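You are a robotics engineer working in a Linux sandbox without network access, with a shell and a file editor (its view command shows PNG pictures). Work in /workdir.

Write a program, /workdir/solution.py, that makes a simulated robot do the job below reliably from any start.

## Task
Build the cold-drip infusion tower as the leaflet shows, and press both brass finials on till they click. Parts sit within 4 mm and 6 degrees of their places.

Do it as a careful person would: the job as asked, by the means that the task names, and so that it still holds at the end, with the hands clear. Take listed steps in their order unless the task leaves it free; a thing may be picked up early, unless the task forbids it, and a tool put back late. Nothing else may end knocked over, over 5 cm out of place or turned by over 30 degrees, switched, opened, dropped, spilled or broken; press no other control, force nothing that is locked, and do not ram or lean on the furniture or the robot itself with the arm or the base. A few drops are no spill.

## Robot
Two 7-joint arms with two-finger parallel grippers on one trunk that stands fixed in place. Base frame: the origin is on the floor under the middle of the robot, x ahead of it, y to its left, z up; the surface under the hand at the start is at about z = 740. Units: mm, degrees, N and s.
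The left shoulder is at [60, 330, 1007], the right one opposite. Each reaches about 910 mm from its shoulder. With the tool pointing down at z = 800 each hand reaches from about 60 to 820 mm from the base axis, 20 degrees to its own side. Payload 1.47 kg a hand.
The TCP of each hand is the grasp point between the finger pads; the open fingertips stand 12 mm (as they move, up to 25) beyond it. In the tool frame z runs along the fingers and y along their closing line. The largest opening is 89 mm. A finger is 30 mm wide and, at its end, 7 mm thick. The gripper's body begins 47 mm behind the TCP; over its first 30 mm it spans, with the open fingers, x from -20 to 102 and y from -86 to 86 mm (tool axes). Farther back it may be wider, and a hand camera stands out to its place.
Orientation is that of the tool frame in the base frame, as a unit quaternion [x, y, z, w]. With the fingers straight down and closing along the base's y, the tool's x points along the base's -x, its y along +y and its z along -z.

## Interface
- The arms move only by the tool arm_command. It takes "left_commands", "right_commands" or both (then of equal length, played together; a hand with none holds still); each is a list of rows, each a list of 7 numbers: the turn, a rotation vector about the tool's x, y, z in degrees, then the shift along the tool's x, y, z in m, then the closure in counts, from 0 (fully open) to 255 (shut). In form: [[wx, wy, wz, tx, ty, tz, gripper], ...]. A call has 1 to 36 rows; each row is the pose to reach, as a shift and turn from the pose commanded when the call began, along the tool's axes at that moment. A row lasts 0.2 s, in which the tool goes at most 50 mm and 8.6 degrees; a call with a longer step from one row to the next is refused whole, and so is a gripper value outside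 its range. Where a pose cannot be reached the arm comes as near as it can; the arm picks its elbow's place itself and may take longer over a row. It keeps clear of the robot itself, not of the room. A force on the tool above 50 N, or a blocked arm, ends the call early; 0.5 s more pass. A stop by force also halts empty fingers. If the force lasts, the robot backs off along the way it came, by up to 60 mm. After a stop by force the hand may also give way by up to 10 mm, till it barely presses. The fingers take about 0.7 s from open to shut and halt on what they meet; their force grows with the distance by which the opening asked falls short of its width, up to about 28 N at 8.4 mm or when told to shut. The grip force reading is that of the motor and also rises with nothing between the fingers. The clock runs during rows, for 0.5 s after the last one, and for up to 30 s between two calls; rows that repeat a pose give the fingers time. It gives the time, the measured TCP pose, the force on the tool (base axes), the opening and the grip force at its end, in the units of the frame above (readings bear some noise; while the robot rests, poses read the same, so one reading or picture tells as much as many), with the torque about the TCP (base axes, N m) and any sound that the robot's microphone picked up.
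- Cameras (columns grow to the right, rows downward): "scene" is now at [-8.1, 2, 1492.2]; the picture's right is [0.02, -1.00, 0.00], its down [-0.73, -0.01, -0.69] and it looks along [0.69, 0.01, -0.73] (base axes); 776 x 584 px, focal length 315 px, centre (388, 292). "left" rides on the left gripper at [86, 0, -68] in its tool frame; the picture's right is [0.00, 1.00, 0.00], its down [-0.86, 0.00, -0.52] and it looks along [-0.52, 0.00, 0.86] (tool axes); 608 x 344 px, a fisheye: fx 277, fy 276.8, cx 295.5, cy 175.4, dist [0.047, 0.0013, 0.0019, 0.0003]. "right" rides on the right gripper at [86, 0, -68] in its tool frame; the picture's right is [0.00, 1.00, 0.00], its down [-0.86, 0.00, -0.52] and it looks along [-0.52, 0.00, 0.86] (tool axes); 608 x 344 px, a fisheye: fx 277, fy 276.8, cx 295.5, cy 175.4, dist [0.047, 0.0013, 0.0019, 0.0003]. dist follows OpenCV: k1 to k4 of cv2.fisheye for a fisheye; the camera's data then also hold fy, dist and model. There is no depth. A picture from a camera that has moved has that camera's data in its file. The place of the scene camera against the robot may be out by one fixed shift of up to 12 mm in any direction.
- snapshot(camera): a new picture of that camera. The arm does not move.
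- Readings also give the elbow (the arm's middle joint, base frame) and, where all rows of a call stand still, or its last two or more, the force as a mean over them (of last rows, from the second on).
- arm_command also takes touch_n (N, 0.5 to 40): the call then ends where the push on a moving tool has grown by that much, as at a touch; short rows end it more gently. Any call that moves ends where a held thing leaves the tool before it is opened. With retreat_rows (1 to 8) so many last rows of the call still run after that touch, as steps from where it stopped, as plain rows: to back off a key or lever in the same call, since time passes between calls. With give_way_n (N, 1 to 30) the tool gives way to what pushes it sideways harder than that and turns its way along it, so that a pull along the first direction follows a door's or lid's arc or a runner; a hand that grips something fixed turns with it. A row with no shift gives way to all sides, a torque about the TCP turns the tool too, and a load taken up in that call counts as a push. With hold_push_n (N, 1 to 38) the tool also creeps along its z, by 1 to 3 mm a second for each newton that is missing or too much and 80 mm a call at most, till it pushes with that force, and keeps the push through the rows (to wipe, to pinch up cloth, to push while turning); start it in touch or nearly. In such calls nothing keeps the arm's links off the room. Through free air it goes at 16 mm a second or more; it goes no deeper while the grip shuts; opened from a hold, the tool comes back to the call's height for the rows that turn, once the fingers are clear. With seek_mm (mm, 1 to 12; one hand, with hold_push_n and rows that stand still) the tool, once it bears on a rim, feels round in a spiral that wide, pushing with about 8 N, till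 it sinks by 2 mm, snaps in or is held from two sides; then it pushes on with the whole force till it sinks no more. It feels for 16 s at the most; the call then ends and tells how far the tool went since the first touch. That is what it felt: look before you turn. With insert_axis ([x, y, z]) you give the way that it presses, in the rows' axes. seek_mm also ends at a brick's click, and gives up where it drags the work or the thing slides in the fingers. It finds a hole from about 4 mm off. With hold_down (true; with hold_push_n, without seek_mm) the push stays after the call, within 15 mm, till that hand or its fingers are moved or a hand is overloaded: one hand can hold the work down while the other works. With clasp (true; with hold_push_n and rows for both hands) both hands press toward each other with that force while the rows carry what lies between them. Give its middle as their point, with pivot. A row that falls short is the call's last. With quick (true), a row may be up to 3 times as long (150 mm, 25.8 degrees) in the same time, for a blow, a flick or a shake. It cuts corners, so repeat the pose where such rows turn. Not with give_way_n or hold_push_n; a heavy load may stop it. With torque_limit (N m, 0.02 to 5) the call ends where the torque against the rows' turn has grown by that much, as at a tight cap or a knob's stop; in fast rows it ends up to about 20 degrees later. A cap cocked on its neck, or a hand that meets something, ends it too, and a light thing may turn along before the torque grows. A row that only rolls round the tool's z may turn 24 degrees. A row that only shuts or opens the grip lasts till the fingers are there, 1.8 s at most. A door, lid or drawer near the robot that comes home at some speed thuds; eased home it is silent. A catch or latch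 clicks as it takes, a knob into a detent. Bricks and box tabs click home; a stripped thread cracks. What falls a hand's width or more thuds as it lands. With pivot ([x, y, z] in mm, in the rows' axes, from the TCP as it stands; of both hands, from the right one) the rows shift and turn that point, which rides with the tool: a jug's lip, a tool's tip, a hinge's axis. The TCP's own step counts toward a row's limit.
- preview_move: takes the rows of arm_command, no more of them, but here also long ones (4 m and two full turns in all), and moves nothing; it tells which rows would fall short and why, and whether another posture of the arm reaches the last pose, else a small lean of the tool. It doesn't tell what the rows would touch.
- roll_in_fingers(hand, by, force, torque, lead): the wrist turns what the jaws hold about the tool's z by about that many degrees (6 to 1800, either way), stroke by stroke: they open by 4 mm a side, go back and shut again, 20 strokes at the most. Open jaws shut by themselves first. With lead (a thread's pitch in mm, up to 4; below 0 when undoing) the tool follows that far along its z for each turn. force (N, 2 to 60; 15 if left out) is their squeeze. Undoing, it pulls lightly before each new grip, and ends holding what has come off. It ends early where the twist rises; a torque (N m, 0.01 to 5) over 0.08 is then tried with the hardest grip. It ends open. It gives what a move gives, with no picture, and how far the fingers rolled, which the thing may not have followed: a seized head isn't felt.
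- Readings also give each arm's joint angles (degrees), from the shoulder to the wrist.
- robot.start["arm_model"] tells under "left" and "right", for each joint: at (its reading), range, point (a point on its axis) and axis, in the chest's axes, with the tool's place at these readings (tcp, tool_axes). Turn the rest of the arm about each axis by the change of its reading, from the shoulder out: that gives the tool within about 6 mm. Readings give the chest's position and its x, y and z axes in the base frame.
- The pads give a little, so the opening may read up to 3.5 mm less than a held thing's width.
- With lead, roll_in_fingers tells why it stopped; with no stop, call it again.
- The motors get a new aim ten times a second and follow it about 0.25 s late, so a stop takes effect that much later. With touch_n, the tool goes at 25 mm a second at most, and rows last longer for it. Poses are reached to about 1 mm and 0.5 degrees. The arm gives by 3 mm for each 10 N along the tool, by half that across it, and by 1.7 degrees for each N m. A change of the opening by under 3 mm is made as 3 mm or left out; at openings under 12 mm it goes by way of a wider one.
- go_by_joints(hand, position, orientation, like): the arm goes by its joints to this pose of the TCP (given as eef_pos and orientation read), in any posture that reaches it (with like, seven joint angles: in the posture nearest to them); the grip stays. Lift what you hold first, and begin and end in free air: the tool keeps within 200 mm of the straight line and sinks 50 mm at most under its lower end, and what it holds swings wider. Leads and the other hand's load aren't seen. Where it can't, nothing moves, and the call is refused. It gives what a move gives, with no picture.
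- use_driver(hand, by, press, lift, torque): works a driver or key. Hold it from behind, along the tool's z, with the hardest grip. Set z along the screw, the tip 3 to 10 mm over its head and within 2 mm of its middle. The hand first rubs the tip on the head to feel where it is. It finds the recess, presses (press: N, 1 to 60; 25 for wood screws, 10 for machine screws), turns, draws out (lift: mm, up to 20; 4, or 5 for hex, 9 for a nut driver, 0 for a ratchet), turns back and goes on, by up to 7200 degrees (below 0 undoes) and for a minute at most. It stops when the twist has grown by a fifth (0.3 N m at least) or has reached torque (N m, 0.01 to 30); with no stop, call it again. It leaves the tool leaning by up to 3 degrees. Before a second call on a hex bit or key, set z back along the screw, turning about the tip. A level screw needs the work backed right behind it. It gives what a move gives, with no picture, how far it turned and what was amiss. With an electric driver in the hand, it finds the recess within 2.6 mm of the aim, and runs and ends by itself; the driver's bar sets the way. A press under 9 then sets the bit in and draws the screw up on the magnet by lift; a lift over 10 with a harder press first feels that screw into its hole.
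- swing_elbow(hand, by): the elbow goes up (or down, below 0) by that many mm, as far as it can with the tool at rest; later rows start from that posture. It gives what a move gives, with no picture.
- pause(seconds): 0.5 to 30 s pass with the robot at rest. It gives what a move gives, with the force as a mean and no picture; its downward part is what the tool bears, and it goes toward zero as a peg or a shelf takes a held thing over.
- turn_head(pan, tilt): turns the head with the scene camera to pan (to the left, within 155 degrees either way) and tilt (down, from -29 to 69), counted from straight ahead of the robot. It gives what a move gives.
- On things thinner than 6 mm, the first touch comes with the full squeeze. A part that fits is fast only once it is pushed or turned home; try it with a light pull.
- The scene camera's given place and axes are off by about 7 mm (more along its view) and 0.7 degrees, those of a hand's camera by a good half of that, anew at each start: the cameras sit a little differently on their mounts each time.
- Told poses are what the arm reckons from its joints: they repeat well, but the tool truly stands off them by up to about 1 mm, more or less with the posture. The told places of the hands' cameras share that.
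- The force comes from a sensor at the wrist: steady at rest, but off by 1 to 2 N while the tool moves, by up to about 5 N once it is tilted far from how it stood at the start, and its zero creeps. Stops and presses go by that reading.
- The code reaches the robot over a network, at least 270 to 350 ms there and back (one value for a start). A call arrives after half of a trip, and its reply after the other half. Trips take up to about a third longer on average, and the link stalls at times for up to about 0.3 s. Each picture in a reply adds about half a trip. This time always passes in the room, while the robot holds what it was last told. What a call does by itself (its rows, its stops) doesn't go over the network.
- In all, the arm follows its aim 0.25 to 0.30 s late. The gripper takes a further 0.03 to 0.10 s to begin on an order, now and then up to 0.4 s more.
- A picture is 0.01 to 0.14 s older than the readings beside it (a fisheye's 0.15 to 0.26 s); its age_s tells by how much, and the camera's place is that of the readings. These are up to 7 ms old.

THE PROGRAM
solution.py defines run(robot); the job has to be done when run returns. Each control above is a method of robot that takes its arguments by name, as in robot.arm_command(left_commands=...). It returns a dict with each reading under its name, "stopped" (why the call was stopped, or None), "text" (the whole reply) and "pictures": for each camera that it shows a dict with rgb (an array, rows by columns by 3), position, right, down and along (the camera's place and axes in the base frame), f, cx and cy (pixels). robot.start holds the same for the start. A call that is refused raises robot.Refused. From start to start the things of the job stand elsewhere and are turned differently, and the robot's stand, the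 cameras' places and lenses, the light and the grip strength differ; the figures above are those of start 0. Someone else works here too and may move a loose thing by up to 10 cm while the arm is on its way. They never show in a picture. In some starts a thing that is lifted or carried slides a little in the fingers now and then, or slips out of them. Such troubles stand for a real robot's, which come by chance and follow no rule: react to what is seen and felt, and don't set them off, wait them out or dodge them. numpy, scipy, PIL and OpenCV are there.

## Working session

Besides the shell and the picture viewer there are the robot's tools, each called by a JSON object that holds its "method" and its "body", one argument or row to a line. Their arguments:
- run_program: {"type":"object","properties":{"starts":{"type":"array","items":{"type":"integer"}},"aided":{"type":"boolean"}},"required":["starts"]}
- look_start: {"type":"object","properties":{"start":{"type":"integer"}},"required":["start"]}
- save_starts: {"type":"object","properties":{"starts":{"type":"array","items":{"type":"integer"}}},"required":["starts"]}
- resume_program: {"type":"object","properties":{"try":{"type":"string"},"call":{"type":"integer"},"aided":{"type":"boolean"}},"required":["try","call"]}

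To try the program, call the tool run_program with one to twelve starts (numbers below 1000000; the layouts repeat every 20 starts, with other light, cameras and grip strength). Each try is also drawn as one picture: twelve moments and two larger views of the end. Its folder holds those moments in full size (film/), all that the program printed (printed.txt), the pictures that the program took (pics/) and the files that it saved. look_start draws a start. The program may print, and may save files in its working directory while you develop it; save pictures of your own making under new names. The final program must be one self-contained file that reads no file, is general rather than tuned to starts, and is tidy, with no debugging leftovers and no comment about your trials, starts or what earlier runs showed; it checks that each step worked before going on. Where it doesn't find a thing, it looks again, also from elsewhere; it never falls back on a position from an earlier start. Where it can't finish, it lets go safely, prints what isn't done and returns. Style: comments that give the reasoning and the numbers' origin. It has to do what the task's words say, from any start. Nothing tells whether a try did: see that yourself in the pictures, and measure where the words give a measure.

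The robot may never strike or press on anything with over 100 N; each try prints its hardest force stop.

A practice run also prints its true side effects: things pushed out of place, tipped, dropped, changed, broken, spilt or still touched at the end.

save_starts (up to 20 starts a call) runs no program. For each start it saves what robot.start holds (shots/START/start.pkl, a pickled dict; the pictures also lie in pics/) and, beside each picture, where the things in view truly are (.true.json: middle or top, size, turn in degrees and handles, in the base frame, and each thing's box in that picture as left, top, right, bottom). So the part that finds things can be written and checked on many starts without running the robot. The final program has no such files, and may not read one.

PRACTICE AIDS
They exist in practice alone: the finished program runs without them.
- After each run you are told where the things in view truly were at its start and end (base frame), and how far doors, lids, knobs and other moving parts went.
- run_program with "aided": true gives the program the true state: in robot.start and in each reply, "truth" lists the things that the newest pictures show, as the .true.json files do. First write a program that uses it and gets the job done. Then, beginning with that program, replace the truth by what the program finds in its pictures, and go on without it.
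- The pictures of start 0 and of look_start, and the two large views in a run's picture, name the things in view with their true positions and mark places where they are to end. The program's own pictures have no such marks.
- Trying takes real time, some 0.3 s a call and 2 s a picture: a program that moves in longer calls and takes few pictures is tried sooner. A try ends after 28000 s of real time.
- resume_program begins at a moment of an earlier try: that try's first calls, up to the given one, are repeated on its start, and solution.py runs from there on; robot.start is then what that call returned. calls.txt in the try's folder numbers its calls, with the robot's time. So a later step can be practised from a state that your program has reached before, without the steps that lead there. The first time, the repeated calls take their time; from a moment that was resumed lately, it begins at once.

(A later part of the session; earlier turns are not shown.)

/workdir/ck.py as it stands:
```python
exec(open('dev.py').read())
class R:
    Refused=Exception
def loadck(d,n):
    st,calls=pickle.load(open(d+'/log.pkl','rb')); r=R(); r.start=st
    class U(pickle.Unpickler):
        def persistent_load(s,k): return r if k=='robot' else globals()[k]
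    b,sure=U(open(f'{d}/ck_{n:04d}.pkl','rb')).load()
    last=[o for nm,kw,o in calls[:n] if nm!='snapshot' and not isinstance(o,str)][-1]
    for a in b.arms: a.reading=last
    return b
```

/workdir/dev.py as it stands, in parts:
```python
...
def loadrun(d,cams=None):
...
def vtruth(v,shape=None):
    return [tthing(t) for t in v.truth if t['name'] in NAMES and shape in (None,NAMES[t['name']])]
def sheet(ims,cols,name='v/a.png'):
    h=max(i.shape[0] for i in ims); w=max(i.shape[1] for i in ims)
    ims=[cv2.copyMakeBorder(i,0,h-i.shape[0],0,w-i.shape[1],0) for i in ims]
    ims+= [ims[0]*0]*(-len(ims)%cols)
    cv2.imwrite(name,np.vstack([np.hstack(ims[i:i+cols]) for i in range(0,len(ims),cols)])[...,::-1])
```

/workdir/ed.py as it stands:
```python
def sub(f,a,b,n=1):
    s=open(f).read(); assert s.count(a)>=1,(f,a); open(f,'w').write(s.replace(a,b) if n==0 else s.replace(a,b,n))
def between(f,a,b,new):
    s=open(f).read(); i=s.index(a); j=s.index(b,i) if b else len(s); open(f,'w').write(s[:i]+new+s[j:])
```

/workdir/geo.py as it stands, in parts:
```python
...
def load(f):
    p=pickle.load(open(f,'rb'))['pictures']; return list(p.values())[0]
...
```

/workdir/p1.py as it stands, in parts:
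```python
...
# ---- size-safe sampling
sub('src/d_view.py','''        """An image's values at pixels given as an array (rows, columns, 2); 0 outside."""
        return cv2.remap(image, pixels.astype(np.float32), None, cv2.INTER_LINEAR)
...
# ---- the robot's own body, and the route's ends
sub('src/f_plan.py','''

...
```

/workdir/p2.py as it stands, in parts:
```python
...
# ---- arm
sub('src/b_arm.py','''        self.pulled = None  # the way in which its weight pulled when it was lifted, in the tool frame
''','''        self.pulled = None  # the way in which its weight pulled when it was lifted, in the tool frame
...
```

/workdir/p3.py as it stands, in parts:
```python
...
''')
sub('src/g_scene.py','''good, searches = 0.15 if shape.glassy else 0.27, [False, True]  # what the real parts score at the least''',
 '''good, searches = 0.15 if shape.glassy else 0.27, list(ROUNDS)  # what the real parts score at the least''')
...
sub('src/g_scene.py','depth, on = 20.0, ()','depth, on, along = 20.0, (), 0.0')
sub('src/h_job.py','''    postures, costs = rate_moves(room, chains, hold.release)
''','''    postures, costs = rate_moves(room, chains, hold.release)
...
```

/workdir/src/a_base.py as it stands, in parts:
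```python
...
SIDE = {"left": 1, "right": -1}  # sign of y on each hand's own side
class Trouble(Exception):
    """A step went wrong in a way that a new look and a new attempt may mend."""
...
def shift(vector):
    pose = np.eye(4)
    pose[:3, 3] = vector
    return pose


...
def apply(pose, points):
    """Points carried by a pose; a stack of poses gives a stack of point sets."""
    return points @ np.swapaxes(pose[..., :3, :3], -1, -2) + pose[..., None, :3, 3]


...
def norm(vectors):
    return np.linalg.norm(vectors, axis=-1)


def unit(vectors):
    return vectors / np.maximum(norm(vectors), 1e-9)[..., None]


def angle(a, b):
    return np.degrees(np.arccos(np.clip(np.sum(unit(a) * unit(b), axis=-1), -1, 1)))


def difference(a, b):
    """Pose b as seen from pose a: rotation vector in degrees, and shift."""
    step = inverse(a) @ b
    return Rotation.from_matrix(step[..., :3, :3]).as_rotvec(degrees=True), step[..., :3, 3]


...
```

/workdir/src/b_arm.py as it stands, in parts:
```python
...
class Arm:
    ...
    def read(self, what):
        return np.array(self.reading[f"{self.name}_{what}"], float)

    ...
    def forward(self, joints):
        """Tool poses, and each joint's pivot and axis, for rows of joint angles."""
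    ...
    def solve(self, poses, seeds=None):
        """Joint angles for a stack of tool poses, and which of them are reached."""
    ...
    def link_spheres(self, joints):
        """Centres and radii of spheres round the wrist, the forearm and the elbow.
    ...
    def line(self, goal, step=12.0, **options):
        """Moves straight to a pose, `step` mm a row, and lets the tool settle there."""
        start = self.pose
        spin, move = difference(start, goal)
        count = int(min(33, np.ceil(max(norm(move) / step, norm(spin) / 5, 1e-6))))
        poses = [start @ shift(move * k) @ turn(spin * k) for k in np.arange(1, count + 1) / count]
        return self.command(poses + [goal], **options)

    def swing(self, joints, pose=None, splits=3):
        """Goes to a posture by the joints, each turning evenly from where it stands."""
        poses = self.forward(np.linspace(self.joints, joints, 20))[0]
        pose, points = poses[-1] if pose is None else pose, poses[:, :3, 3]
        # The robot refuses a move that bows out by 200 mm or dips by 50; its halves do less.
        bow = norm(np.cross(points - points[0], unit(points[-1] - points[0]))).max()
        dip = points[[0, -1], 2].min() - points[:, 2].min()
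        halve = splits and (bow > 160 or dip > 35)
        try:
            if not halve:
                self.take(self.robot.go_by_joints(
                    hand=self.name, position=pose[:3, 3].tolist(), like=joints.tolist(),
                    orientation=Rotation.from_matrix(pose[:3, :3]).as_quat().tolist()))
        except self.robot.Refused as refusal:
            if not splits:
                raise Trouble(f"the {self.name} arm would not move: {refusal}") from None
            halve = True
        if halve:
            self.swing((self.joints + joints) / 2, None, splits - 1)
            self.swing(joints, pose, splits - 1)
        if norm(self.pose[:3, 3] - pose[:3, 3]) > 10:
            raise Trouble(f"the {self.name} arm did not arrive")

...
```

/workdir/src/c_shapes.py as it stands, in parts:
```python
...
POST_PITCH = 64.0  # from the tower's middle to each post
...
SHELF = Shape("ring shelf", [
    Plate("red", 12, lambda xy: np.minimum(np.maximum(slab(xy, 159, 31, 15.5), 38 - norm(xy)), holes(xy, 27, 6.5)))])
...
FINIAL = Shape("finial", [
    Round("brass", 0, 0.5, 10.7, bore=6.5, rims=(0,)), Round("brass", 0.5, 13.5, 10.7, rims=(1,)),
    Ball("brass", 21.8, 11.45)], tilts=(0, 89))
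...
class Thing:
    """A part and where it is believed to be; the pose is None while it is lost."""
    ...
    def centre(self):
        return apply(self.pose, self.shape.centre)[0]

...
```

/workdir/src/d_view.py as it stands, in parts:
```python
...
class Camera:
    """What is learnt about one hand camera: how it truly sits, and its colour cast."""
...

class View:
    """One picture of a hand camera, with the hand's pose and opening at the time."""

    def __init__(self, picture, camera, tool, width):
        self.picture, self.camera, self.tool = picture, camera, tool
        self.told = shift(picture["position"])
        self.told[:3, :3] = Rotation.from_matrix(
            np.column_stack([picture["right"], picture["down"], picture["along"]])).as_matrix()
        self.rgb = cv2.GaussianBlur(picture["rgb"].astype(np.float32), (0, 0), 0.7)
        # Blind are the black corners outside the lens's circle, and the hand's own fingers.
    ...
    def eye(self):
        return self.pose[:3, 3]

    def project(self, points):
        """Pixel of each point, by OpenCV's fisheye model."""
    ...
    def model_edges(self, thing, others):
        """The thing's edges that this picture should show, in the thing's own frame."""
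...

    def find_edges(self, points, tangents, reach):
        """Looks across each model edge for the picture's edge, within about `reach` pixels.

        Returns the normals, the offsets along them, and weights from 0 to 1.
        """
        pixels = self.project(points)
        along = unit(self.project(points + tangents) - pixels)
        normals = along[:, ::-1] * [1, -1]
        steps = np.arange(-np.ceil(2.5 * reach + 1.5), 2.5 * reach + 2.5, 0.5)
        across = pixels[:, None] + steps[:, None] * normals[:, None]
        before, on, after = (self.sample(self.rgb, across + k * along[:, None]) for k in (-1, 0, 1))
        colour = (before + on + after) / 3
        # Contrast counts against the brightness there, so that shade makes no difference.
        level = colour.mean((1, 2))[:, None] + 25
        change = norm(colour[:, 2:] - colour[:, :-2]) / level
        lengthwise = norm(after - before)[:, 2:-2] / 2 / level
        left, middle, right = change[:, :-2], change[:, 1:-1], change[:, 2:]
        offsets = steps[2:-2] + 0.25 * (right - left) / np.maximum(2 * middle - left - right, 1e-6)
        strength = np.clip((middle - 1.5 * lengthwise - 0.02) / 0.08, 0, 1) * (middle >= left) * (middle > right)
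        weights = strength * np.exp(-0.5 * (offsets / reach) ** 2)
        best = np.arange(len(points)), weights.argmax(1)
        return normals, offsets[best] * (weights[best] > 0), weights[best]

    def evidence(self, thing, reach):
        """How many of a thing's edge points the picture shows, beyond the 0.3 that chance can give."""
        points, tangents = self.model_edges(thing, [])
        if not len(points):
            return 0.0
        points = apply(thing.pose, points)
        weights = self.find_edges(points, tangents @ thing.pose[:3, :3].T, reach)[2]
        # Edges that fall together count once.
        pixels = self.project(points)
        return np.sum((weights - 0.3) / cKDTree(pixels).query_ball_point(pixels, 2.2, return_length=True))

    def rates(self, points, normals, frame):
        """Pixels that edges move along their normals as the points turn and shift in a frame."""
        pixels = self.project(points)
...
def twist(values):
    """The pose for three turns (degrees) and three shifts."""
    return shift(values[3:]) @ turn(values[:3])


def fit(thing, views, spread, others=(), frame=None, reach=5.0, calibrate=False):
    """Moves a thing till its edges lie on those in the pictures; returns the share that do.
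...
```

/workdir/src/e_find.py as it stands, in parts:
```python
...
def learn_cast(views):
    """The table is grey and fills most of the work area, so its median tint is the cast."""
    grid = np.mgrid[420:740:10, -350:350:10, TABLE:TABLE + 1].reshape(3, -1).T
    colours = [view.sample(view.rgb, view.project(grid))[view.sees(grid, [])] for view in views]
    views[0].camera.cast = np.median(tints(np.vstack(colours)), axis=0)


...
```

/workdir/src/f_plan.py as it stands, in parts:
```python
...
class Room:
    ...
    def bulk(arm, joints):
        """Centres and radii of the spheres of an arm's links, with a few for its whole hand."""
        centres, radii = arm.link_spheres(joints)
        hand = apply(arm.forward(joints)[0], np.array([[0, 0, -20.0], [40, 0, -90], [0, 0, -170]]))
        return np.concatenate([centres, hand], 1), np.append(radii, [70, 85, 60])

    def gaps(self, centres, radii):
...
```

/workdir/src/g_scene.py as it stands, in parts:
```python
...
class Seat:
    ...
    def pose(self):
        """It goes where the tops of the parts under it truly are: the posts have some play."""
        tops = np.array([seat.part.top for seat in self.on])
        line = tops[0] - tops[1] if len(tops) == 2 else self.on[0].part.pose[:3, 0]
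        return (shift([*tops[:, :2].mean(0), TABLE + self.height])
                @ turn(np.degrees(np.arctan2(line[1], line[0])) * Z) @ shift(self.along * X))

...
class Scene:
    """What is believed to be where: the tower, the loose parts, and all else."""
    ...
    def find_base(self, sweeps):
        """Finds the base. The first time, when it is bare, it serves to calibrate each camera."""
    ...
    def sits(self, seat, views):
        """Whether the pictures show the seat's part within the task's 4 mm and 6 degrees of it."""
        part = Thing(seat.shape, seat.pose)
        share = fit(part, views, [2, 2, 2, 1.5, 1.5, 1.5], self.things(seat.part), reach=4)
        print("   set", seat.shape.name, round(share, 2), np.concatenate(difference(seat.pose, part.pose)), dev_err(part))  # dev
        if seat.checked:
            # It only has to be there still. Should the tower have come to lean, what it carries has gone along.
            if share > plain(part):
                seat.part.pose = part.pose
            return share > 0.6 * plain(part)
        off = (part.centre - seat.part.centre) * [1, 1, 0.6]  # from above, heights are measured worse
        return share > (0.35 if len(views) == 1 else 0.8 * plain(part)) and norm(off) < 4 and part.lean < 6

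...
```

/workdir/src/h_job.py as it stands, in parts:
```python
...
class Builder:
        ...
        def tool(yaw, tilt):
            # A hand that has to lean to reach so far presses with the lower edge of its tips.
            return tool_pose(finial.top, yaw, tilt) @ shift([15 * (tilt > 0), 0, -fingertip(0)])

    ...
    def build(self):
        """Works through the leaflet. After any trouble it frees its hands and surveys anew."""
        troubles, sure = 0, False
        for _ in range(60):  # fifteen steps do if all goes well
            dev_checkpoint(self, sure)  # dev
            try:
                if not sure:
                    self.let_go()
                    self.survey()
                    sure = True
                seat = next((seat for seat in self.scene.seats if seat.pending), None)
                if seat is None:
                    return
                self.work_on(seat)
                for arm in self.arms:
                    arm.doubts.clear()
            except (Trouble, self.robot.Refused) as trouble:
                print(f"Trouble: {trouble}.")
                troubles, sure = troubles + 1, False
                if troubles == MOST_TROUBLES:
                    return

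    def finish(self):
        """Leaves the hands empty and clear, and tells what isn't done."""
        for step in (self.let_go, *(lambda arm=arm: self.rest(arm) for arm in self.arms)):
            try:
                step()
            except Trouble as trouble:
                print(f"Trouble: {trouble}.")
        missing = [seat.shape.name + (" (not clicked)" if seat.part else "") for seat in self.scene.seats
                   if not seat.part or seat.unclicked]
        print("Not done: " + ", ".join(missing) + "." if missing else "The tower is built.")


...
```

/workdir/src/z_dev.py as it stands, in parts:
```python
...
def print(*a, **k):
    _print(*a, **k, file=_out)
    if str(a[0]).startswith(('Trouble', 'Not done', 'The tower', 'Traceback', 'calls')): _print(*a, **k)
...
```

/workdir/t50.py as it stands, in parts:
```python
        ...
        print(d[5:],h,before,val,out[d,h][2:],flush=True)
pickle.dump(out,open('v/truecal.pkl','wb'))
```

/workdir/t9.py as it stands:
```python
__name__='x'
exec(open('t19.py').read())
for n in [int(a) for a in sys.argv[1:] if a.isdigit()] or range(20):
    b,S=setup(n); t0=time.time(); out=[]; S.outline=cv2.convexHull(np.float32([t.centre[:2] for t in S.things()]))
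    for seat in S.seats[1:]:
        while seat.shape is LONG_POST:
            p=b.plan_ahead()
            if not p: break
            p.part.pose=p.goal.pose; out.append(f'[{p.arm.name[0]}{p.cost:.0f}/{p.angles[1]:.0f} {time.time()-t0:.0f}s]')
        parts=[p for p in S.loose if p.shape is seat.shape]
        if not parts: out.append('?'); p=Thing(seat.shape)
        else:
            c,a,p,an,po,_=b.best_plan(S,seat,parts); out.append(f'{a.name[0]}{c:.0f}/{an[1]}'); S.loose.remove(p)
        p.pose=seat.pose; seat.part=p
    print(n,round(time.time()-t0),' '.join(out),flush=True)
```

```bash
cd /workdir; export OMP_NUM_THREADS=1 OPENBLAS_NUM_THREADS=1
cat > t51.py <<'E'
exec(open('ck.py').read())
cal=pickle.load(open('v/truecal.pkl','rb')); keep=[]
for d in sorted(glob.glob('runs/02[45]_start*')):
    b=loadck(d,sorted(int(f[-8:-4]) for f in glob.glob(d+'/ck_*'))[1]); V,cams=loadrun(d,b.cameras)
    for v in V[:14]: keep.append((d,v.hand,v.picture,v.tool,v.width))
pickle.dump(keep,open('v/surveys.pkl','wb'))
E
cat > t52.py <<'E'
exec(open('dev.py').read())
cal=pickle.load(open('v/truecal.pkl','rb')); keep=pickle.load(open('v/surveys.pkl','rb'))
k=10; ims=[]
zz,xx=np.mgrid[25:-45:-1/k,-25:35:1/k]
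acc={1:0,-1:0}; n=0
for d,h,p,T,w in keep[::3]:
    c=Camera(); c.correction=twist(cal[d,h][1]); v=View(p,c,T,w); n+=1
    for s in (1,-1):
        u=v.project(apply(T,np.stack([xx,0*xx+s*44.5,zz],-1).reshape(-1,3))).reshape(*xx.shape,2).astype('f4')
        acc[s]=acc[s]+np.log(cv2.remap(p['rgb'].astype('f4'),u,None,cv2.INTER_LINEAR)+10)
for s in (1,-1):
    a=acc[s]/n; a=(255*(a-a.min())/(a.max()-a.min())).astype('u1')
    for x in range(-20,35,10): cv2.line(a,((x+25)*k,0),((x+25)*k,12),(255,0,0)); cv2.putText(a,str(x),((x+25)*k-8,24),0,.4,(255,0,0))
    for z in range(20,-45,-10): cv2.line(a,(0,(25-z)*k),(12,(25-z)*k),(255,0,0)); cv2.putText(a,str(z),(14,(25-z)*k+4),0,.4,(255,0,0))
    ims.append(a)
sheet(ims,2); print(set(w for *_,w in keep))
E
python3 t51.py; python3 t52.py
```

```text
{88.9, 89.0, 88.8, 88.7}
```

View /workdir/v/a.png

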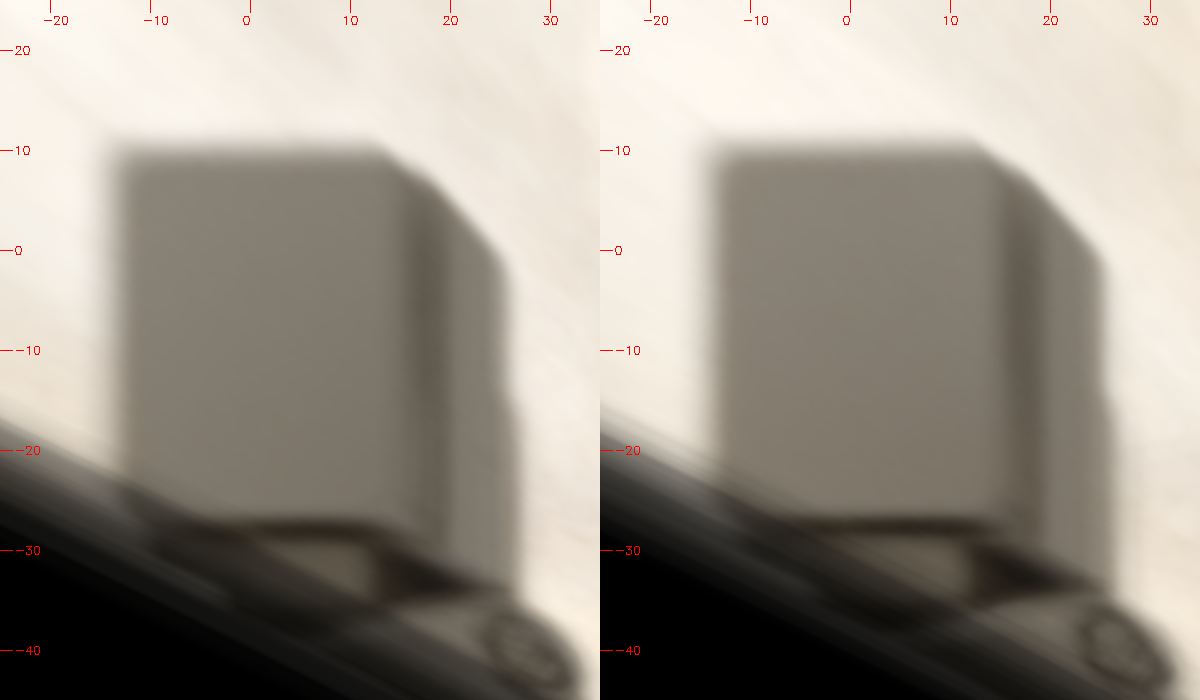

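```bash
cd /workdir; export OMP_NUM_THREADS=1 OPENBLAS_NUM_THREADS=1
cat > p4.py <<'E'
from ed import *
f='src/d_view.py'
sub(f,'''class View:
    """One picture''','''# Straight stretches of a wide-open finger's outline, as its own camera sees it: their ends in the tool frame.
FINGER_OUTLINE = np.array([[[-10, 44.5, 10.2], [10, 44.5, 10.2]], [[-13.5, 44.5, -15], [-13.5, 44.5, 6]],
                           [[15, 47, 10.1], [15, 50.5, 10.1]], [[15, 52.9, -10], [15, 52.9, -23]]])


class View:
    """One picture''')
sub(f,'''    def find_edges(self''','''    def finger_edges(self):
        """Points and tangents on the outlines of both open fingers, in the base frame."""
        ends = apply(self.tool, np.vstack([FINGER_OUTLINE * [1, side, 1] for side in (1, -1)]))
        return np.vstack(np.linspace(ends[:, 0], ends[:, 1], 6)), np.tile(unit(ends[:, 1] - ends[:, 0]), (6, 1))

    def find_edges(self''')
sub(f,'''            return 0.0
        values += np.linalg.solve(normal, pull)''','''            return 0.0
        # From afar a camera's shift looks much like a turn; the fingers, close by, tell the two apart.
        for view in views if calibrate else ():
            points, tangents = view.finger_edges()
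            normals, offsets, weights = view.find_edges(points, tangents, 1.5 * width)
            rates = -view.rates(points, normals, view.pose)
            normal[6:, 6:] += rates.T * weights @ rates
            pull[6:] += rates.T * weights @ offsets
        values += np.linalg.solve(normal, pull)''')
E
python3 p4.py
cat > t53.py <<'E'
exec(open('dev.py').read())
cal=pickle.load(open('v/truecal.pkl','rb')); keep=pickle.load(open('v/surveys.pkl','rb'))
O=[];W=[]
for d,h,p,T,w in keep:
    c=Camera(); c.correction=twist(cal[d,h][1]); v=View(p,c,T,w)
    P,Tn=v.finger_edges(); n,o,wt=v.find_edges(P,Tn,2.5); r=v.rates(P,n,T)[:,3:]; O.append(o); W.append(wt)
O=np.array(O);W=np.array(W); m=(O*W).sum(0)/W.sum(0)
print('offset px',m.reshape(6,8)); print('weight',W.mean(0).reshape(6,8)); print('sd',np.sqrt(((O-m)**2*W).sum(0)/W.sum(0)).reshape(6,8)); print('px per mm',r[16:24])
E
python3 t53.py
```

```text
offset px [[ 0.1   0.47  0.57  0.53 -0.41 -0.81 -0.71 -0.05]
 [ 0.1   0.46  0.6   0.48 -0.46 -0.85 -0.71 -0.02]
 [ 0.13  0.45  0.64  0.47 -0.49 -0.82 -0.72  0.04]
 [ 0.13  0.44  0.64  0.43 -0.52 -0.78 -0.71  0.07]
 [ 0.15  0.44  0.67  0.41 -0.54 -0.77 -0.7   0.03]
 [ 0.15  0.45  0.65  0.44 -0.59 -0.75 -0.68  0.1 ]]
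weight [[0.87 0.82 0.76 0.79 0.87 0.8  0.82 0.82]
 [0.88 0.81 0.81 0.78 0.88 0.8  0.84 0.82]
 [0.88 0.84 0.82 0.77 0.88 0.82 0.84 0.82]
 [0.87 0.84 0.82 0.78 0.85 0.81 0.83 0.82]
 [0.86 0.84 0.81 0.79 0.86 0.81 0.83 0.82]
 [0.85 0.85 0.81 0.79 0.85 0.83 0.81 0.84]]
sd [[1.11 1.17 1.21 1.35 1.04 1.19 1.14 1.36]
 [1.12 1.19 1.15 1.36 1.05 1.18 1.14 1.33]
 [1.15 1.16 1.13 1.36 1.07 1.15 1.14 1.31]
 [1.17 1.12 1.14 1.36 1.1  1.14 1.15 1.28]
 [1.18 1.13 1.11 1.35 1.12 1.11 1.15 1.29]
 [1.19 1.09 1.12 1.31 1.14 1.06 1.18 1.26]]
px per mm [[-0.   -2.05  1.27]
 [-1.1  -2.28 -0.  ]
 [ 1.98 -0.    1.77]
 [ 1.99  2.43 -0.  ]
 [ 0.   -2.08 -1.25]
 [ 1.08 -2.3   0.  ]
 [-2.   -0.   -1.78]
 [-1.98  2.47  0.  ]]
```

```bash
cd /workdir; export OMP_NUM_THREADS=1 OPENBLAS_NUM_THREADS=1
python3 - <<'E'
from ed import *
between('src/d_view.py','FINGER_OUTLINE = ','\n\nclass View','''FINGER_OUTLINE = np.array([[[-10, 44.5, 10.5], [10, 44.5, 10.5]], [[-14, 44.5, -15], [-14, 44.5, 6]],
                           [[15, 47, 10.5], [15, 50.5, 10.5]], [[15, 53, -10], [15, 53, -23]]])
''')
E
cat > t54.py <<'E'
exec(open('dev.py').read())
import builtins
cal=pickle.load(open('v/truecal.pkl','rb')); keep=pickle.load(open('v/surveys.pkl','rb')); E=[]
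pts=np.array([[0,0,120.],[0,0,180],[0,60,150],[0,-60,150],[0,0,350]])
for d in sorted({k[0] for k in keep}):
    cams={h:Camera() for h in SIDE}; sweeps=[[View(p,cams[h],T,w) for dd,hh,p,T,w in keep if dd==d and hh==h] for h in SIDE]
    for s in sweeps: learn_cast(s)
    S=Scene(); pr=print; print=lambda *a:0; S.find_base(sweeps); print=pr
    for h in SIDE:
        old,true=cal[d,h][:2]; new=np.concatenate(difference(np.eye(4),cams[h].correction))
        e=[(apply(twist(x),pts)-apply(twist(true),pts)) for x in (old,new)]; E.append(e)
        print(d[5:],h,'old',e[0][1].round(1),'new',e[1][1].round(1),'far',e[1][4].round(1),(new-true)[:3])
E=np.array(E); print('mean',E.mean(0)); print('rms',np.sqrt((E**2).mean(0)))
E
time python3 -u t54.py
```

```text
024_start83 left old [ 1.  -0.1 -0.7] new [0.2 0.1 0.1] far [0.7 0.4 0.1] [-0.1   0.16  0.03]
024_start83 right old [ 0.4 -0.5 -0.7] new [-0.2  0.  -0.2] far [ 0.1  0.2 -0.2] [-0.05  0.09 -0.05]
024_start84 left old [-1.1  0.7 -1.1] new [-0.1 -0.1 -0.4] far [ 0.2 -0.  -0.4] [-0.03  0.11 -0.05]
024_start84 right old [-0.3  0.9  0.3] new [-0.1  0.4  1. ] far [-0.4  0.8  1. ] [-0.13 -0.1   0.03]
024_start87 left old [ 1.1  0.4 -1.1] new [ 0.3 -0.2 -0.4] far [ 0.9  0.3 -0.4] [-0.16  0.18 -0.  ]
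024_start87 right old [ 1.   1.  -1.9] new [-0.1  0.4 -1. ] far [ 0.1  0.9 -1. ] [-0.17  0.07 -0.03]
024_start88 left old [ 0.1  0.9 -1.1] new [-0.5  0.4  0.4] far [-0.1  1.1  0.4] [-0.22  0.15  0.02]
024_start88 right old [-0.1  0.3 -1.4] new [ 0.2  0.2 -0.4] far [ 0.   0.2 -0.4] [-0.01 -0.05 -0.01]
024_start89 left old [ 2.1  0.7 -1.1] new [-0.1  0.5  0.6] far [-0.   1.1  0.6] [-0.2   0.02  0.04]
024_start89 right old [ 0.6  0.2 -0.3] new [0.5 0.3 0.4] far [0.3 0.2 0.4] [ 0.03 -0.09 -0.06]
024_start90 left old [ 0.1  0.9 -1.5] new [ 0.1 -0.1 -1. ] far [ 0.2 -0.2 -1. ] [0.03 0.02 0.05]
024_start90 right old [ 0.2 -0.2 -1.2] new [0.5 0.2 0.1] far [0.2 0.5 0.1] [-0.09 -0.09  0.07]
024_start91 left old [ 0.2 -0.7 -0.5] new [ 0.3 -0.4 -1. ] far [ 0.8 -0.7 -1. ] [0.08 0.16 0.11]
024_start91 right old [ 0.9 -0.1 -0.4] new [-0.3 -0.1  0.3] far [-0.1  0.1  0.3] [-0.06  0.06  0.02]
024_start94 left old [ 0.4  0.1 -1.3] new [-0.1  0.  -0.3] far [ 0.2  0.2 -0.3] [-0.05  0.11 -0.12]
024_start94 right old [ 0.3  0.5 -0.9] new [-0.3  0.3  0.1] far [-0.2  0.5  0.1] [-0.07  0.02 -0.1 ]
024_start95 left old [-0.8 -1.6 -0.2] new [-0.8  0.1 -0.1] far [-0.3  0.1 -0.1] [-0.01  0.18 -0.09]
024_start95 right old [ 0.3  1.  -1. ] new [ 0.4  0.6 -0.4] far [ 0.2  0.4 -0.4] [ 0.07 -0.07  0.08]
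024_start96 left old [ 1.8  0.1 -2.3] new [ 0.4  0.2 -0.6] far [ 0.4  0.2 -0.6] [0.01 0.02 0.09]
024_start96 right old [ 0.8  0.2 -2.3] new [ 0.2  0.1 -0.6] far [ 0.2 -0.2 -0.6] [ 0.11 -0.   -0.04]
024_start97 left old [-1.3  0.2 -0.6] new [-0.5  0.2 -0.3] far [-0.8 -0.3 -0.3] [ 0.16 -0.08 -0.07]
024_start97 right old [ 1.   0.1 -1.1] new [ 0.2 -0.1 -1.2] far [ 0.6 -0.9 -1.2] [ 0.28  0.11 -0.01]
024_start99 left old [0.2 0.3 0.1] new [-0.1  0.  -0.2] far [ 0.3  0.5 -0.2] [-0.14  0.15 -0.15]
024_start99 right old [-0.6  0.7 -0.4] new [-0.8  0.4  0.7] far [-0.7  0.7  0.7] [-0.11  0.04 -0.32]
025_start100 left old [-1.  -0.7 -0.7] new [-0.6  0.6 -0.6] far [-0.7 -0.  -0.6] [ 0.2  -0.05 -0.1 ]
025_start100 right old [ 1.4 -0.3 -0.7] new [ 0.6 -0.6 -1. ] far [ 0.1 -1.2 -1. ] [ 0.17 -0.17  0.  ]
025_start101 left old [-0.3 -2.4 -1. ] new [-0.3 -0.4 -0.5] far [-0.1 -0.4 -0.5] [-0.    0.08  0.02]
025_start101 right old [ 0.6  0.2 -0.7] new [-0.2  0.2 -0. ] far [ 0.1  0.3 -0. ] [-0.03  0.1  -0.08]
025_start102 left old [ 0.5 -0.5 -1.4] new [-0.1  0.1 -0.4] far [-0.   0.4 -0.4] [-0.1   0.02 -0.03]
025_start102 right old [ 0.1  0.4 -1.3] new [-0.4  0.4 -0.2] far [-0.3  0.3 -0.2] [ 0.04  0.03 -0.05]
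025_start103 left old [-0.  -0.4  0.2] new [-0.1 -0.  -0.1] far [ 0.3  0.1 -0.1] [-0.05  0.15 -0.03]
025_start103 right old [ 1.  -1.  -1.2] new [ 0.3 -0.  -0.7] far [ 0.4 -0.2 -0.7] [ 0.04  0.01 -0.13]
025_start105 left old [ 1.9 -0.2 -1.6] new [ 0.6 -0.1 -0.9] far [ 0.6  0.  -0.9] [-0.05 -0.    0.07]
025_start105 right old [-0.6  1.3 -1.3] new [-0.3  0.7  0.4] far [-0.   0.8  0.4] [-0.04  0.11 -0.14]
025_start110 left old [ 0.9  0.7 -0.9] new [-0.   0.2  0.1] far [0.2 0.2 0.1] [ 0.    0.08 -0.05]
025_start110 right old [-0.1  0.4 -1.7] new [-0.4 -0.1 -0.2] far [-0.3 -0.2 -0.2] [ 0.01  0.04 -0.  ]
025_start112 left old [ 0.9  0.4 -1.1] new [-0.2 -0.1  0.1] far [-0.   0.   0.1] [-0.05  0.06 -0.11]
025_start112 right old [ 0.2 -0.2 -1.5] new [-0.3  0.  -0.5] far [-0.1 -0.1 -0.5] [ 0.06  0.08 -0.09]
025_start113 left old [ 0.3 -0.7 -1.4] new [-0.4 -0.2 -0.4] far [-0.   0.  -0.4] [-0.07  0.13 -0.01]
025_start113 right old [ 0.3  0.2 -1.3] new [-0.1  0.7  0.9] far [-0.2  1.1  0.9] [-0.12 -0.03  0.04]
025_start115 left old [ 0.  -0.5  0.2] new [-0.3 -0.1  0.7] far [-0.1 -0.1  0.7] [-0.    0.08  0.02]
025_start115 right old [ 1.   0.9 -0.5] new [ 0.9  0.4 -0.1] far [ 0.9  0.  -0. ] [0.12 0.01 0.26]
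025_start116 left old [ 1.5  0.7 -2. ] new [-0.  -0.4 -0.3] far [ 0.2 -0.4 -0.3] [ 0.01  0.08 -0.02]
025_start116 right old [-0.5 -0.9 -1.8] new [-0.5 -0.1 -0.5] far [-0.1 -0.2 -0.5] [ 0.01  0.15 -0.03]
025_start118 left old [ 0.8 -0.2 -0.7] new [-0.2  0.1 -0.3] far [-0.1  0.2 -0.3] [-0.04  0.05 -0.07]
025_start118 right old [ 0.4 -1.3  0.1] new [-0.4 -0.3  0.8] far [-0.8 -0.5  0.8] [ 0.07 -0.14 -0.11]
025_start135 left old [ 0.5 -0.5 -0.4] new [ 0.1 -0.  -0.1] far [ 0.1  0.1 -0.1] [-0.05  0.01  0.04]
025_start135 right old [ 0.7  1.4 -0. ] new [ 0.3 -0.5  0.3] far [0.1 0.1 0.3] [-0.21 -0.07  0.23]
mean [[[ 0.42  0.01 -0.95]
  [ 0.39  0.06 -0.95]
  [ 0.45  0.04 -1.  ]
  [ 0.37  0.04 -0.9 ]
  [ 0.31  0.2  -0.95]]

 [[-0.1   0.06 -0.17]
  [-0.06  0.08 -0.17]
  [-0.06  0.07 -0.19]
  [-0.1   0.07 -0.15]
  [ 0.07  0.13 -0.17]]]
rms [[[0.96 0.87 1.14]
  [0.84 0.76 1.14]
  [0.91 0.81 1.18]
  [0.91 0.81 1.12]
  [0.6  0.63 1.14]]

 [[0.43 0.31 0.55]
  [0.38 0.31 0.55]
  [0.35 0.31 0.52]
  [0.47 0.31 0.6 ]
  [0.39 0.48 0.55]]]
real	0m39.227s
user	0m38.553s
sys	0m0.473s
```

```bash
cd /workdir; grep -n "Trouble" runs/025_start135/dev.txt; grep -n -B22 -A26 -m1 "does not seem" runs/025_start135/dev.txt | cut -c1-220; ls runs/025_start135/ck_* | tr '\n' ' '; grep -h Trouble runs/02[45]*/dev.txt | sed 's/(.*//' | cut -c1-90 | sort | uniq -c | sort -rn
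```

```text
189:Trouble: the finial does not seem to sit in its place.
223:Trouble: the finial does not seem to sit in its place.
254:Trouble: the finial does not seem to sit in its place.
167-   on ring shelf 0.52 err[-0.4 -6.1 -0. ] lean 0.0/0 dyaw -0.1
168-   over (0, 0) [ 0.7  0.4 -0.7] 
169-   down 5.5 True [ 0.4 -0.1  0.8] 22.8 []
170-   held 0.82 [-0.   0.1  0.2 -0.   0.1  0.2] before err[-0.1  0.7 -3. ] lean 0.3/1 after err[-0.2  1.  -3. ] lean 0.1/1
171-   short 5.5
172-PLACE 56.0 0 [ -19.   19.   10.  114.   84.   92. -133.] call 240
173-   held 0.78 [-0.   0.1  0.3  0.5 -0.5  0.1] before err[ 0.2  0.3 -4. ] lean 0.2/0 after err[-0.3  0.5 -3.5] lean 0.2/0
174-   base 0.67 err[-4.1 -0.2 -0. ] lean 0.0/0 dyaw -0.4
175-   on ring shelf 0.65 err[-3.  -4.8 -0. ] lean 0.0/0 dyaw -0.2
176-   over (0, 0) [-0.8  1.1  0.3] 
177-   down 5.6 True [ 0.3 -0.3  0.7] 22.8 []
178-   held 0.88 [-0.  -0.   0.  -0.1  0.1 -0.4] before err[-0.2  1.  -2.8] lean 0.6/1 after err[-0.2  0.6 -2.9] lean 0.5/1
179-   short 5.6
180-PLACE 59.0 0 [ -19.   18.   10.  115.   84.   92. -133.] call 246
181-   held 0.81 [-0.  -0.   0.1 -0.3  0.2 -0.5] before err[-1.   0.9 -3. ] lean 0.1/1 after err[-0.9  0.4 -3.3] lean 0.1/1
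182-   base 0.65 err[-3.5 -0.4 -0. ] lean 0.0/0 dyaw -0.4
183-   on ring shelf 0.6 err[-2.6 -4.7 -0. ] lean 0.0/0 dyaw -0.1
184-   over (2, 0) [-0.3 -0.5 -0.4] 
185-   down -3.9 False [0.7 0.2 3.5] 22.8 []
186-   held 0.88 [ 0.   0.5  0.1  0.2 -0.4  0.2] before err[-0.4  0.1 -3.3] lean 0.2/1 after err[-0.8  0.4 -3.1] lean 0.7/1
187-   short -3.6
188-   set finial 0.76 [-0.  -1.5  0.   4.1 -1.4 -2.3] err[-0.6 -1.  -1.8] lean 1.5/0
189:Trouble: the finial does not seem to sit in its place.
190-    route left 2 short [0.0, 0.0] ends [25.  11.7] tried 33
191-  base [np.float64(0.5439566724204922), np.float64(0.496097583755443)] err[ 1.4 -1.4 -0. ] lean 0.0/0 dyaw -0.4
192-   base 0.67 err[ 0.7 -0.8 -0. ] lean 0.0/0 dyaw -0.1
193-   set long post 0.69 [ 0.5 -0.2 -0.5 -0.4  0.6  2. ] err[ 0.3 -1.5  2.5] lean 0.5/0
194-   set long post 0.74 [-0.2  0.   0.  -0.4 -0.4  2.2] err[ 0.1 -1.   2.7] lean 0.2/0
195-   set ring shelf 0.46 [-0.8 -0.2  0.3  0.6 -0.4  0.8] err[ 0.2 -0.8  0.8] lean 0.9/0 dyaw -0.3
196-   set infusion chamber 0.42 [ 0.  -0.6 -0.2  0.2 -0.7  1.1] err[-0.2 -0.2  1.1] lean 0.6/0
197-   set short post 0.46 [ 0.4  2.   0.  -1.   0.6  0.9] err[ 0.7 -0.4  1.3] lean 2.0/0
198-   set short post 0.53 [ 1.1 -0.3  0.   0.1  0.4  0.6] err[ 0.8 -0.8  1.1] lean 1.2/0
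199-   set ring shelf 0.59 [ 0.1  0.4 -0.2 -0.6  1.2  0.8] err[-0.3 -0.4  0.8] lean 0.4/0 dyaw 0.1
200-   set finial 0.52 [-0.3 -0.2 -0.1 -0.4 -0.2 -0.8] err[ 0.1 -1.   0.7] lean 0.3/0
201-   set finial 0.5 [ 0.1  0.4  0.1 -0.3  1.   0.1] err[-0.7 -0.4  0.6] lean 0.4/0
202-  survey wooden lid [0.56, 0.21, 0.2] [(64, False), (24, True)] err[-0.4  1.3  0.6] lean 0.1/0
203-  survey finial [0.26, 0.26, 0.26] [] err[0.3 1.3 2.3] lean 21.1/0
204-  survey drip reservoir [0.15, 0.15, 0.09] [] err[-0.4 -1.1  0.2] lean 75.5/77
205-PICK finial right 64.0 [342.   0.] [  5.  -0.  10. 104.  18.  63. -54.] call 287
206-   look 0.75 moved [ 0.3 -5.5 -9. ] True err[ 0.6 -4.2 -6.8] lean 13.0/0
207-PICK finial right 80.0 [45  0] [ 18.   6.  10.  95. -12.  71. -82.] call 290
208-   look 0.67 moved [1.8 1.6 6.2] True err[ 2.4 -2.6 -0.6] lean 1.7/0
209-PICK finial right 51.0 [315   0] [13. 18. 10. 75. -1. 87.  1.] call 293
210-   look 0.55 moved [-2.7  0.6 -1.5] True err[-0.3 -2.  -2.1] lean 42.0/0
211-PICK finial right 109.0 [298. -40.] [14. 14. 10. 82. -3. 83. 21.] call 296
212-   look 0.58 moved [-0.1  0.5 -0.6] True err[-0.4 -1.5 -2.7] lean 45.5/0
213-   near 0.53 moved [0.5 0.5 3.7] err[ 0.1 -1.   1. ] lean 39.3/0 False
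214-   grip 22.3 [ 0.1  0.5 -0.   0.4 -0.3 -0.3]
215-   held 0.24 [ 0.  -1.9 -0.   0.2  0.  -0.9] before err[ 1.  -0.9  0.7] lean 39.3/0 after err[ 1.1 -0.9  1.5] lean 37.4/0
runs/025_start135/ck_0000.pkl runs/025_start135/ck_0048.pkl runs/025_start135/ck_0065.pkl runs/025_start135/ck_0082.pkl runs/025_start135/ck_0102.pkl runs/025_start135/ck_0120.pkl runs/025_start135/ck_0138.pkl runs/025_start135/ck_0155.pkl runs/025_start135/ck_0172.pkl runs/025_start135/ck_0191.pkl runs/025_start135/ck_0208.pkl runs/025_start135/ck_0224.pkl runs/025_start135/ck_0254.pkl runs/025_start135/ck_0290.pkl runs/025_start135/ck_0293.pkl runs/025_start135/ck_0296.pkl runs/025_start135/ck_0313.pkl runs/025_start135/ck_0347.pkl runs/025_start135/ck_0364.pkl runs/025_start135/ck_0411.pkl runs/025_start135/ck_0423.pkl runs/025_start135/ck_0442.pkl runs/025_start135/ck_0459.pkl       7 Trouble: the left arm would not move: it found no way there; nothing moved.
      6 Trouble: no grasp brings the drip reservoir to its place.
      3 Trouble: the finial does not seem to sit in its place.
      2 Trouble: the fingers did not close on the steel filter.
      1 Trouble: the steel filter has slipped out of the fingers.
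      1 Trouble: the finial does not go into its place.
      1 Trouble: the drip reservoir has slipped out of the fingers.
      1 Trouble: no grasp brings the finial to its place.
      1 Trouble: no drip reservoir is to be seen.
```

```bash
cd /workdir; export OMP_NUM_THREADS=1 OPENBLAS_NUM_THREADS=1
cat > t55.py <<'E'
# shelf measured from the finial-placing views, old against new calibration
exec(open('ck.py').read())
import re
keep=pickle.load(open('v/surveys.pkl','rb')); cal=pickle.load(open('v/truecal.pkl','rb')); out=[]
for d in sorted({k[0] for k in keep}):
    V,cams=loadrun(d); sweeps=[[v for v in V[:14] if v.hand==h] for h in SIDE]
    for s in sweeps: learn_cast(s)
    S=Scene(); pr=print; print=lambda *a:0; S.find_base(sweeps); print=pr
    new={h:cams[h].correction for h in SIDE}
    for v in V[14:]:
        if not 20<v.width<25: continue
        T=vtruth(v); sh=[t for t in T if t.shape is SHELF and t.centre[2]>960]; fin=[t for t in T if t.shape is FINIAL and norm(t.centre-v.tool[:3,3])<30]
        if not sh or not fin or norm(fin[0].centre-sh[0].centre)>110 or fin[0].centre[2]<1015: continue
        out.append((d,v.hand,v.picture,v.tool,v.width,v.truth,twist(cal[d,v.hand][0]),new[v.hand],twist(cal[d,v.hand][1]),v.n))
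pickle.dump(out,open('v/finviews.pkl','wb'))
E
cat > t56.py <<'E'
exec(open('dev.py').read())
E=[]
for d,h,p,T,w,tr,old,new,true,n in pickle.load(open('v/finviews.pkl','rb')):
    c=Camera(); v=View(p,c,T,w); v.truth=tr; Ts=vtruth(v); sh=[t for t in Ts if t.shape is SHELF and t.centre[2]>960][0]; e=[]
    for corr in (old,new,true):
        c.correction=corr; part=Thing(SHELF,sh.pose)
        for _ in range(2): share=fit(part,[v],[0,0,.5,1.5,1.5,0],[t for t in Ts if t is not sh],frame=shift(part.pose[:3,3]),reach=4)
        end=min((POST_PITCH,-POST_PITCH),key=lambda a:norm(apply(sh.pose,a*X)[0]-T[:3,3]))
        sight=unit(np.cross(Z,T[:3,1])); m=(apply(part.pose,end*X)-apply(sh.pose,end*X))[0]; e.append([m@sight,m@T[:3,1]])
    tilt=angle(T[:3,2],-Z); E.append((tilt>50,e))
    if tilt>50: print(d[5:],n,h,round(tilt),round(share,2),np.array(e).ravel().round(1),len(v.model_edges(sh,[t for t in Ts if t is not sh])[0]),'eye above',round(v.eye[2]-sh.centre[2]))
for lv in (0,1): print(lv,np.sqrt((np.array([e for l,e in E if l==lv])**2).mean(0)).ravel())
E
time python3 -u t55.py; python3 -u t56.py
```

```text
024_start83 196 left 91 0.75 [-1.   1.  -0.9 -0.3 -0.8 -0.5] 209 eye above 149
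024_start83 259 left 90 0.6 [-0.3  0.7 -1.1 -0.3 -1.  -0.4] 188 eye above 151
024_start84 200 left 90 0.68 [-1.3 -2.2 -0.1 -1.  -0.1 -1.4] 222 eye above 150
024_start84 232 right 90 0.76 [-1.7 -1.3 -0.9 -1.  -0.8 -0.3] 199 eye above 150
024_start87 211 left 90 0.63 [-2.7  0.5 -1.2 -0.6 -1.1 -1.4] 220 eye above 149
024_start87 245 right 90 0.78 [ 1.  -1.1  2.1 -2.3  3.2 -2.1] 203 eye above 148
024_start88 208 left 91 0.77 [-2.4  0.6 -1.1 -0.3 -0.6  0.8] 225 eye above 145
024_start88 245 left 91 0.71 [-1.6 -1.2 -0.4 -2.1  0.2 -1. ] 189 eye above 152
024_start89 235 left 92 0.76 [-2.2  3.5 -1.   1.  -0.6  1.6] 211 eye above 153
024_start90 409 left 90 0.77 [-1.4 -0.2  0.1 -0.4  0.1 -0.1] 239 eye above 146
024_start90 441 left 81 0.66 [-3.4  0.3 -2.2  0.3 -1.9  0.4] 45 eye above 152
024_start90 447 left 79 0.68 [-3.1  0.2 -1.8  0.1 -1.5  0.2] 55 eye above 154
024_start90 453 left 79 0.79 [-2.9 -0.1 -1.7 -0.2 -1.4 -0.1] 66 eye above 154
024_start90 459 left 79 0.69 [-2.6 -0.2 -1.4 -0.3 -1.1 -0.2] 68 eye above 154
024_start90 465 left 79 0.74 [-2.8 -0.3 -1.6 -0.4 -1.2 -0.3] 70 eye above 153
024_start90 471 left 79 0.71 [-3.  -0.2 -1.8 -0.3 -1.4 -0.2] 65 eye above 154
024_start90 477 left 79 0.7 [-2.4 -0.2 -1.2 -0.4 -0.9 -0.3] 66 eye above 154
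024_start90 483 left 79 0.65 [-2.8 -0.3 -1.6 -0.6 -1.3 -0.5] 62 eye above 154
024_start90 540 left 80 0.82 [-2.9 -0.7 -1.8 -0.4 -1.3 -0.6] 106 eye above 152
024_start91 208 right 91 0.84 [ 0.8 -0.5  1.2 -1.4  0.9 -1.2] 225 eye above 148
024_start91 237 left 91 0.63 [-1.3 -0.4 -1.8 -0.2 -2.3 -0.9] 184 eye above 149
024_start94 207 right 90 0.74 [-0.6  1.4 -0.   0.8  0.5  0.9] 236 eye above 155
024_start95 201 right 89 0.71 [0.3 0.3 0.9 0.3 1.8 0.3] 249 eye above 156
024_start95 234 right 90 0.75 [-0.3 -0.5  0.3 -0.5  1.4 -0.8] 195 eye above 155
024_start96 236 right 91 0.88 [-1.3  2.6 -0.   1.7  0.4  1.3] 53 eye above 153
024_start96 267 left 91 0.86 [-0.5  2.9  0.3  1.3  0.9  0.9] 182 eye above 150
024_start97 198 right 90 0.73 [ 0.9  0.5  1.4 -0.4  0.5 -0.5] 196 eye above 148
024_start97 230 left 90 0.77 [-1.  -0.3 -1.1  0.6 -0.6  0.9] 151 eye above 148
024_start99 203 right 91 0.6 [-1.  -0.5 -0.6 -1.1  0.2 -0.5] 180 eye above 155
024_start99 235 left 90 0.8 [-1.4  1.2 -1.3  0.4 -1.1  0.2] 212 eye above 148
025_start100 195 left 90 0.78 [ 0.5 -0.1 -0.7  0.6 -0.   1. ] 218 eye above 155
025_start100 225 right 90 0.75 [ 0.4  2.7  0.8  1.9 -0.6  1.1] 176 eye above 148
025_start101 214 left 90 0.66 [ 0.7 -0.1 -1.7  0.6 -2.3  1.2] 221 eye above 150
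025_start101 243 left 91 0.63 [ 0.7 -1.3 -1.7 -0.2 -1.7  0.9] 207 eye above 149
025_start102 197 left 90 0.79 [ 0.  -0.3 -0.2 -0.5  0.1 -0.4] 246 eye above 142
025_start102 232 left 89 0.7 [-0.8 -0.7 -1.5 -0.7 -1.1 -0.6] 214 eye above 146
025_start103 215 left 90 0.78 [ 0.8 -0.3  0.3 -0.6  0.2 -0.7] 223 eye above 153
025_start103 248 left 90 0.69 [ 1.1 -0.9  0.5 -1.1  0.6 -1.2] 153 eye above 154
025_start105 214 right 90 0.77 [-0.8  0.8  0.4  0.9  1.1  1.2] 188 eye above 159
025_start105 256 left 111 0.51 [-2.8  2.  -2.4  0.6 -1.9  0.2] 147 eye above 111
025_start110 232 left 91 0.79 [-1.7  1.2 -0.7  0.4 -0.4  0.1] 224 eye above 150
025_start110 263 left 85 0.75 [-2.7  1.1 -1.9  0.3 -1.5  0.1] 236 eye above 152
025_start112 240 left 90 0.71 [-1.7  0.5 -0.7 -0.4 -0.8 -0.6] 180 eye above 155
025_start112 271 left 91 0.65 [-1.6  1.2 -0.5  0.1 -0.6  0.1] 176 eye above 154
025_start113 217 right 90 0.72 [0.5 2.7 0.9 1.2 1.5 2.2] 219 eye above 149
025_start113 251 right 92 0.74 [ 1.7 -1.   1.7 -0.9  2.8 -1.2] 167 eye above 150
025_start113 257 right 75 0.77 [ 1.2  0.   0.9 -0.3  1.9 -0.3] 262 eye above 171
025_start115 202 right 90 0.68 [ 0.5 -0.   1.5 -0.2  1.9 -0.1] 235 eye above 152
025_start115 234 right 89 0.66 [-1.6  0.2 -0.7 -0.   0.1 -0.5] 249 eye above 152
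025_start116 232 right 90 0.74 [ 2.2 -0.   1.7  0.3  1.8  1. ] 231 eye above 152
025_start116 263 left 90 0.71 [-2.4  2.4 -0.4  0.7 -0.6  1. ] 170 eye above 147
025_start118 215 right 90 0.67 [ 1.5  2.   0.6  1.9 -0.2  2. ] 207 eye above 157
025_start118 250 right 90 0.78 [2.3 0.2 1.6 0.1 0.8 0.2] 201 eye above 153
025_start135 203 right 90 0.76 [-1.6 -2.2  0.7 -1.   0.1 -0.9] 222 eye above 147
0 [1.89 0.67 0.82 0.39 0.56 0.27]
1 [1.78 1.28 1.23 0.87 1.27 0.9 ]
real	1m5.785s
user	1m2.827s
sys	0m2.072s
```

```bash
cd /workdir; export OMP_NUM_THREADS=1 OPENBLAS_NUM_THREADS=1
cat > p5.py <<'E'
from ed import *
sub('src/b_arm.py','''        except self.robot.Refused as refusal:
            if not splits:
                raise Trouble(f"the {self.name} arm would not move: {refusal}") from None
            halve = True
''','''        except self.robot.Refused:
            halve = splits > 0
            if not halve:
                self.line(pose)  # rows may pass nearer to the robot itself, and so short a piece is almost straight
''')
sub('src/f_plan.py','''        """Centres and radii of the spheres of an arm's links, with a few for its whole hand."""
        centres, radii = arm.link_spheres(joints)
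        hand = apply(arm.forward(joints)[0], np.array([[0, 0, -20.0], [40, 0, -90], [0, 0, -170]]))
        return np.concatenate([centres, hand], 1), np.append(radii, [70, 85, 60])
''','''        """Centres and radii of the spheres of an arm's links, with a few for its whole hand and its shoulder."""
        centres, radii = arm.link_spheres(joints)
        tool, pivots, _ = arm.forward(joints)
        hand = apply(tool, np.array([[0, 0, -20.0], [40, 0, -90], [0, 0, -170]]))
        return np.concatenate([centres, hand, pivots[:, 1:2]], 1), np.append(radii, [70, 85, 60, 120])
''')
sub('src/g_scene.py','''        off = (part.centre - seat.part.centre) * [1, 1, 0.6]  # from above, heights are measured worse
''','''        seat.part.pose = seat.pose
        off = (part.centre - seat.part.centre) * [1, 1, 0.6]  # from above, heights are measured worse
''')
sub('src/h_job.py','''            except (Trouble, self.robot.Refused) as trouble:
                print(f"Trouble: {trouble}.")
''','''            except (Trouble, self.robot.Refused, ValueError, cv2.error) as trouble:  # the last two: a useless picture
                print(f"Trouble: {trouble}.")
                print(_tb.format_exc()) if isinstance(trouble, (ValueError, cv2.error)) else 0  # dev
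''')
sub('src/h_job.py','''            except Trouble as trouble:
                print(f"Trouble: {trouble}.")
        missing''','''            except (Trouble, self.robot.Refused) as trouble:
                print(f"Trouble: {trouble}.")
        missing''')
E
python3 p5.py; ./mk.sh; echo runs/025_start116/ck_0306.pkl > resume.txt; sed -i 's#^#/workdir/#' resume.txt; cat resume.txt; ls runs/025_start116/ck_*|tr '\n' ' '; sed -n '300,310p' runs/025_start116/calls.txt | cut -c1-150
(python3 -u t9.py 0 1 2 3 4 5 6 7 8 9 > o1.txt 2>&1 &) ; (python3 -u t9.py 10 11 12 13 14 15 16 17 18 19 > o2.txt 2>&1 &)
```

```text
1924 solution.py
/workdir/runs/025_start116/ck_0306.pkl
runs/025_start116/ck_0000.pkl runs/025_start116/ck_0047.pkl runs/025_start116/ck_0065.pkl runs/025_start116/ck_0082.pkl runs/025_start116/ck_0099.pkl runs/025_start116/ck_0117.pkl runs/025_start116/ck_0134.pkl runs/025_start116/ck_0151.pkl runs/025_start116/ck_0169.pkl runs/025_start116/ck_0186.pkl runs/025_start116/ck_0203.pkl runs/025_start116/ck_0219.pkl runs/025_start116/ck_0237.pkl runs/025_start116/ck_0250.pkl runs/025_start116/ck_0268.pkl runs/025_start116/ck_0281.pkl runs/025_start116/ck_0285.pkl runs/025_start116/ck_0306.pkl runs/025_start116/ck_0313.pkl 300 699.7 s snapshot
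301 702.0 s arm_command
302 706.7 s arm_command
303 708.3 s arm_command
304 711.1 s pause
305 713.3 s arm_command
306 713.6 s snapshot
307 722.5 s go_by_joints
308 723.7 s go_by_joints
309 725.4 s go_by_joints
```

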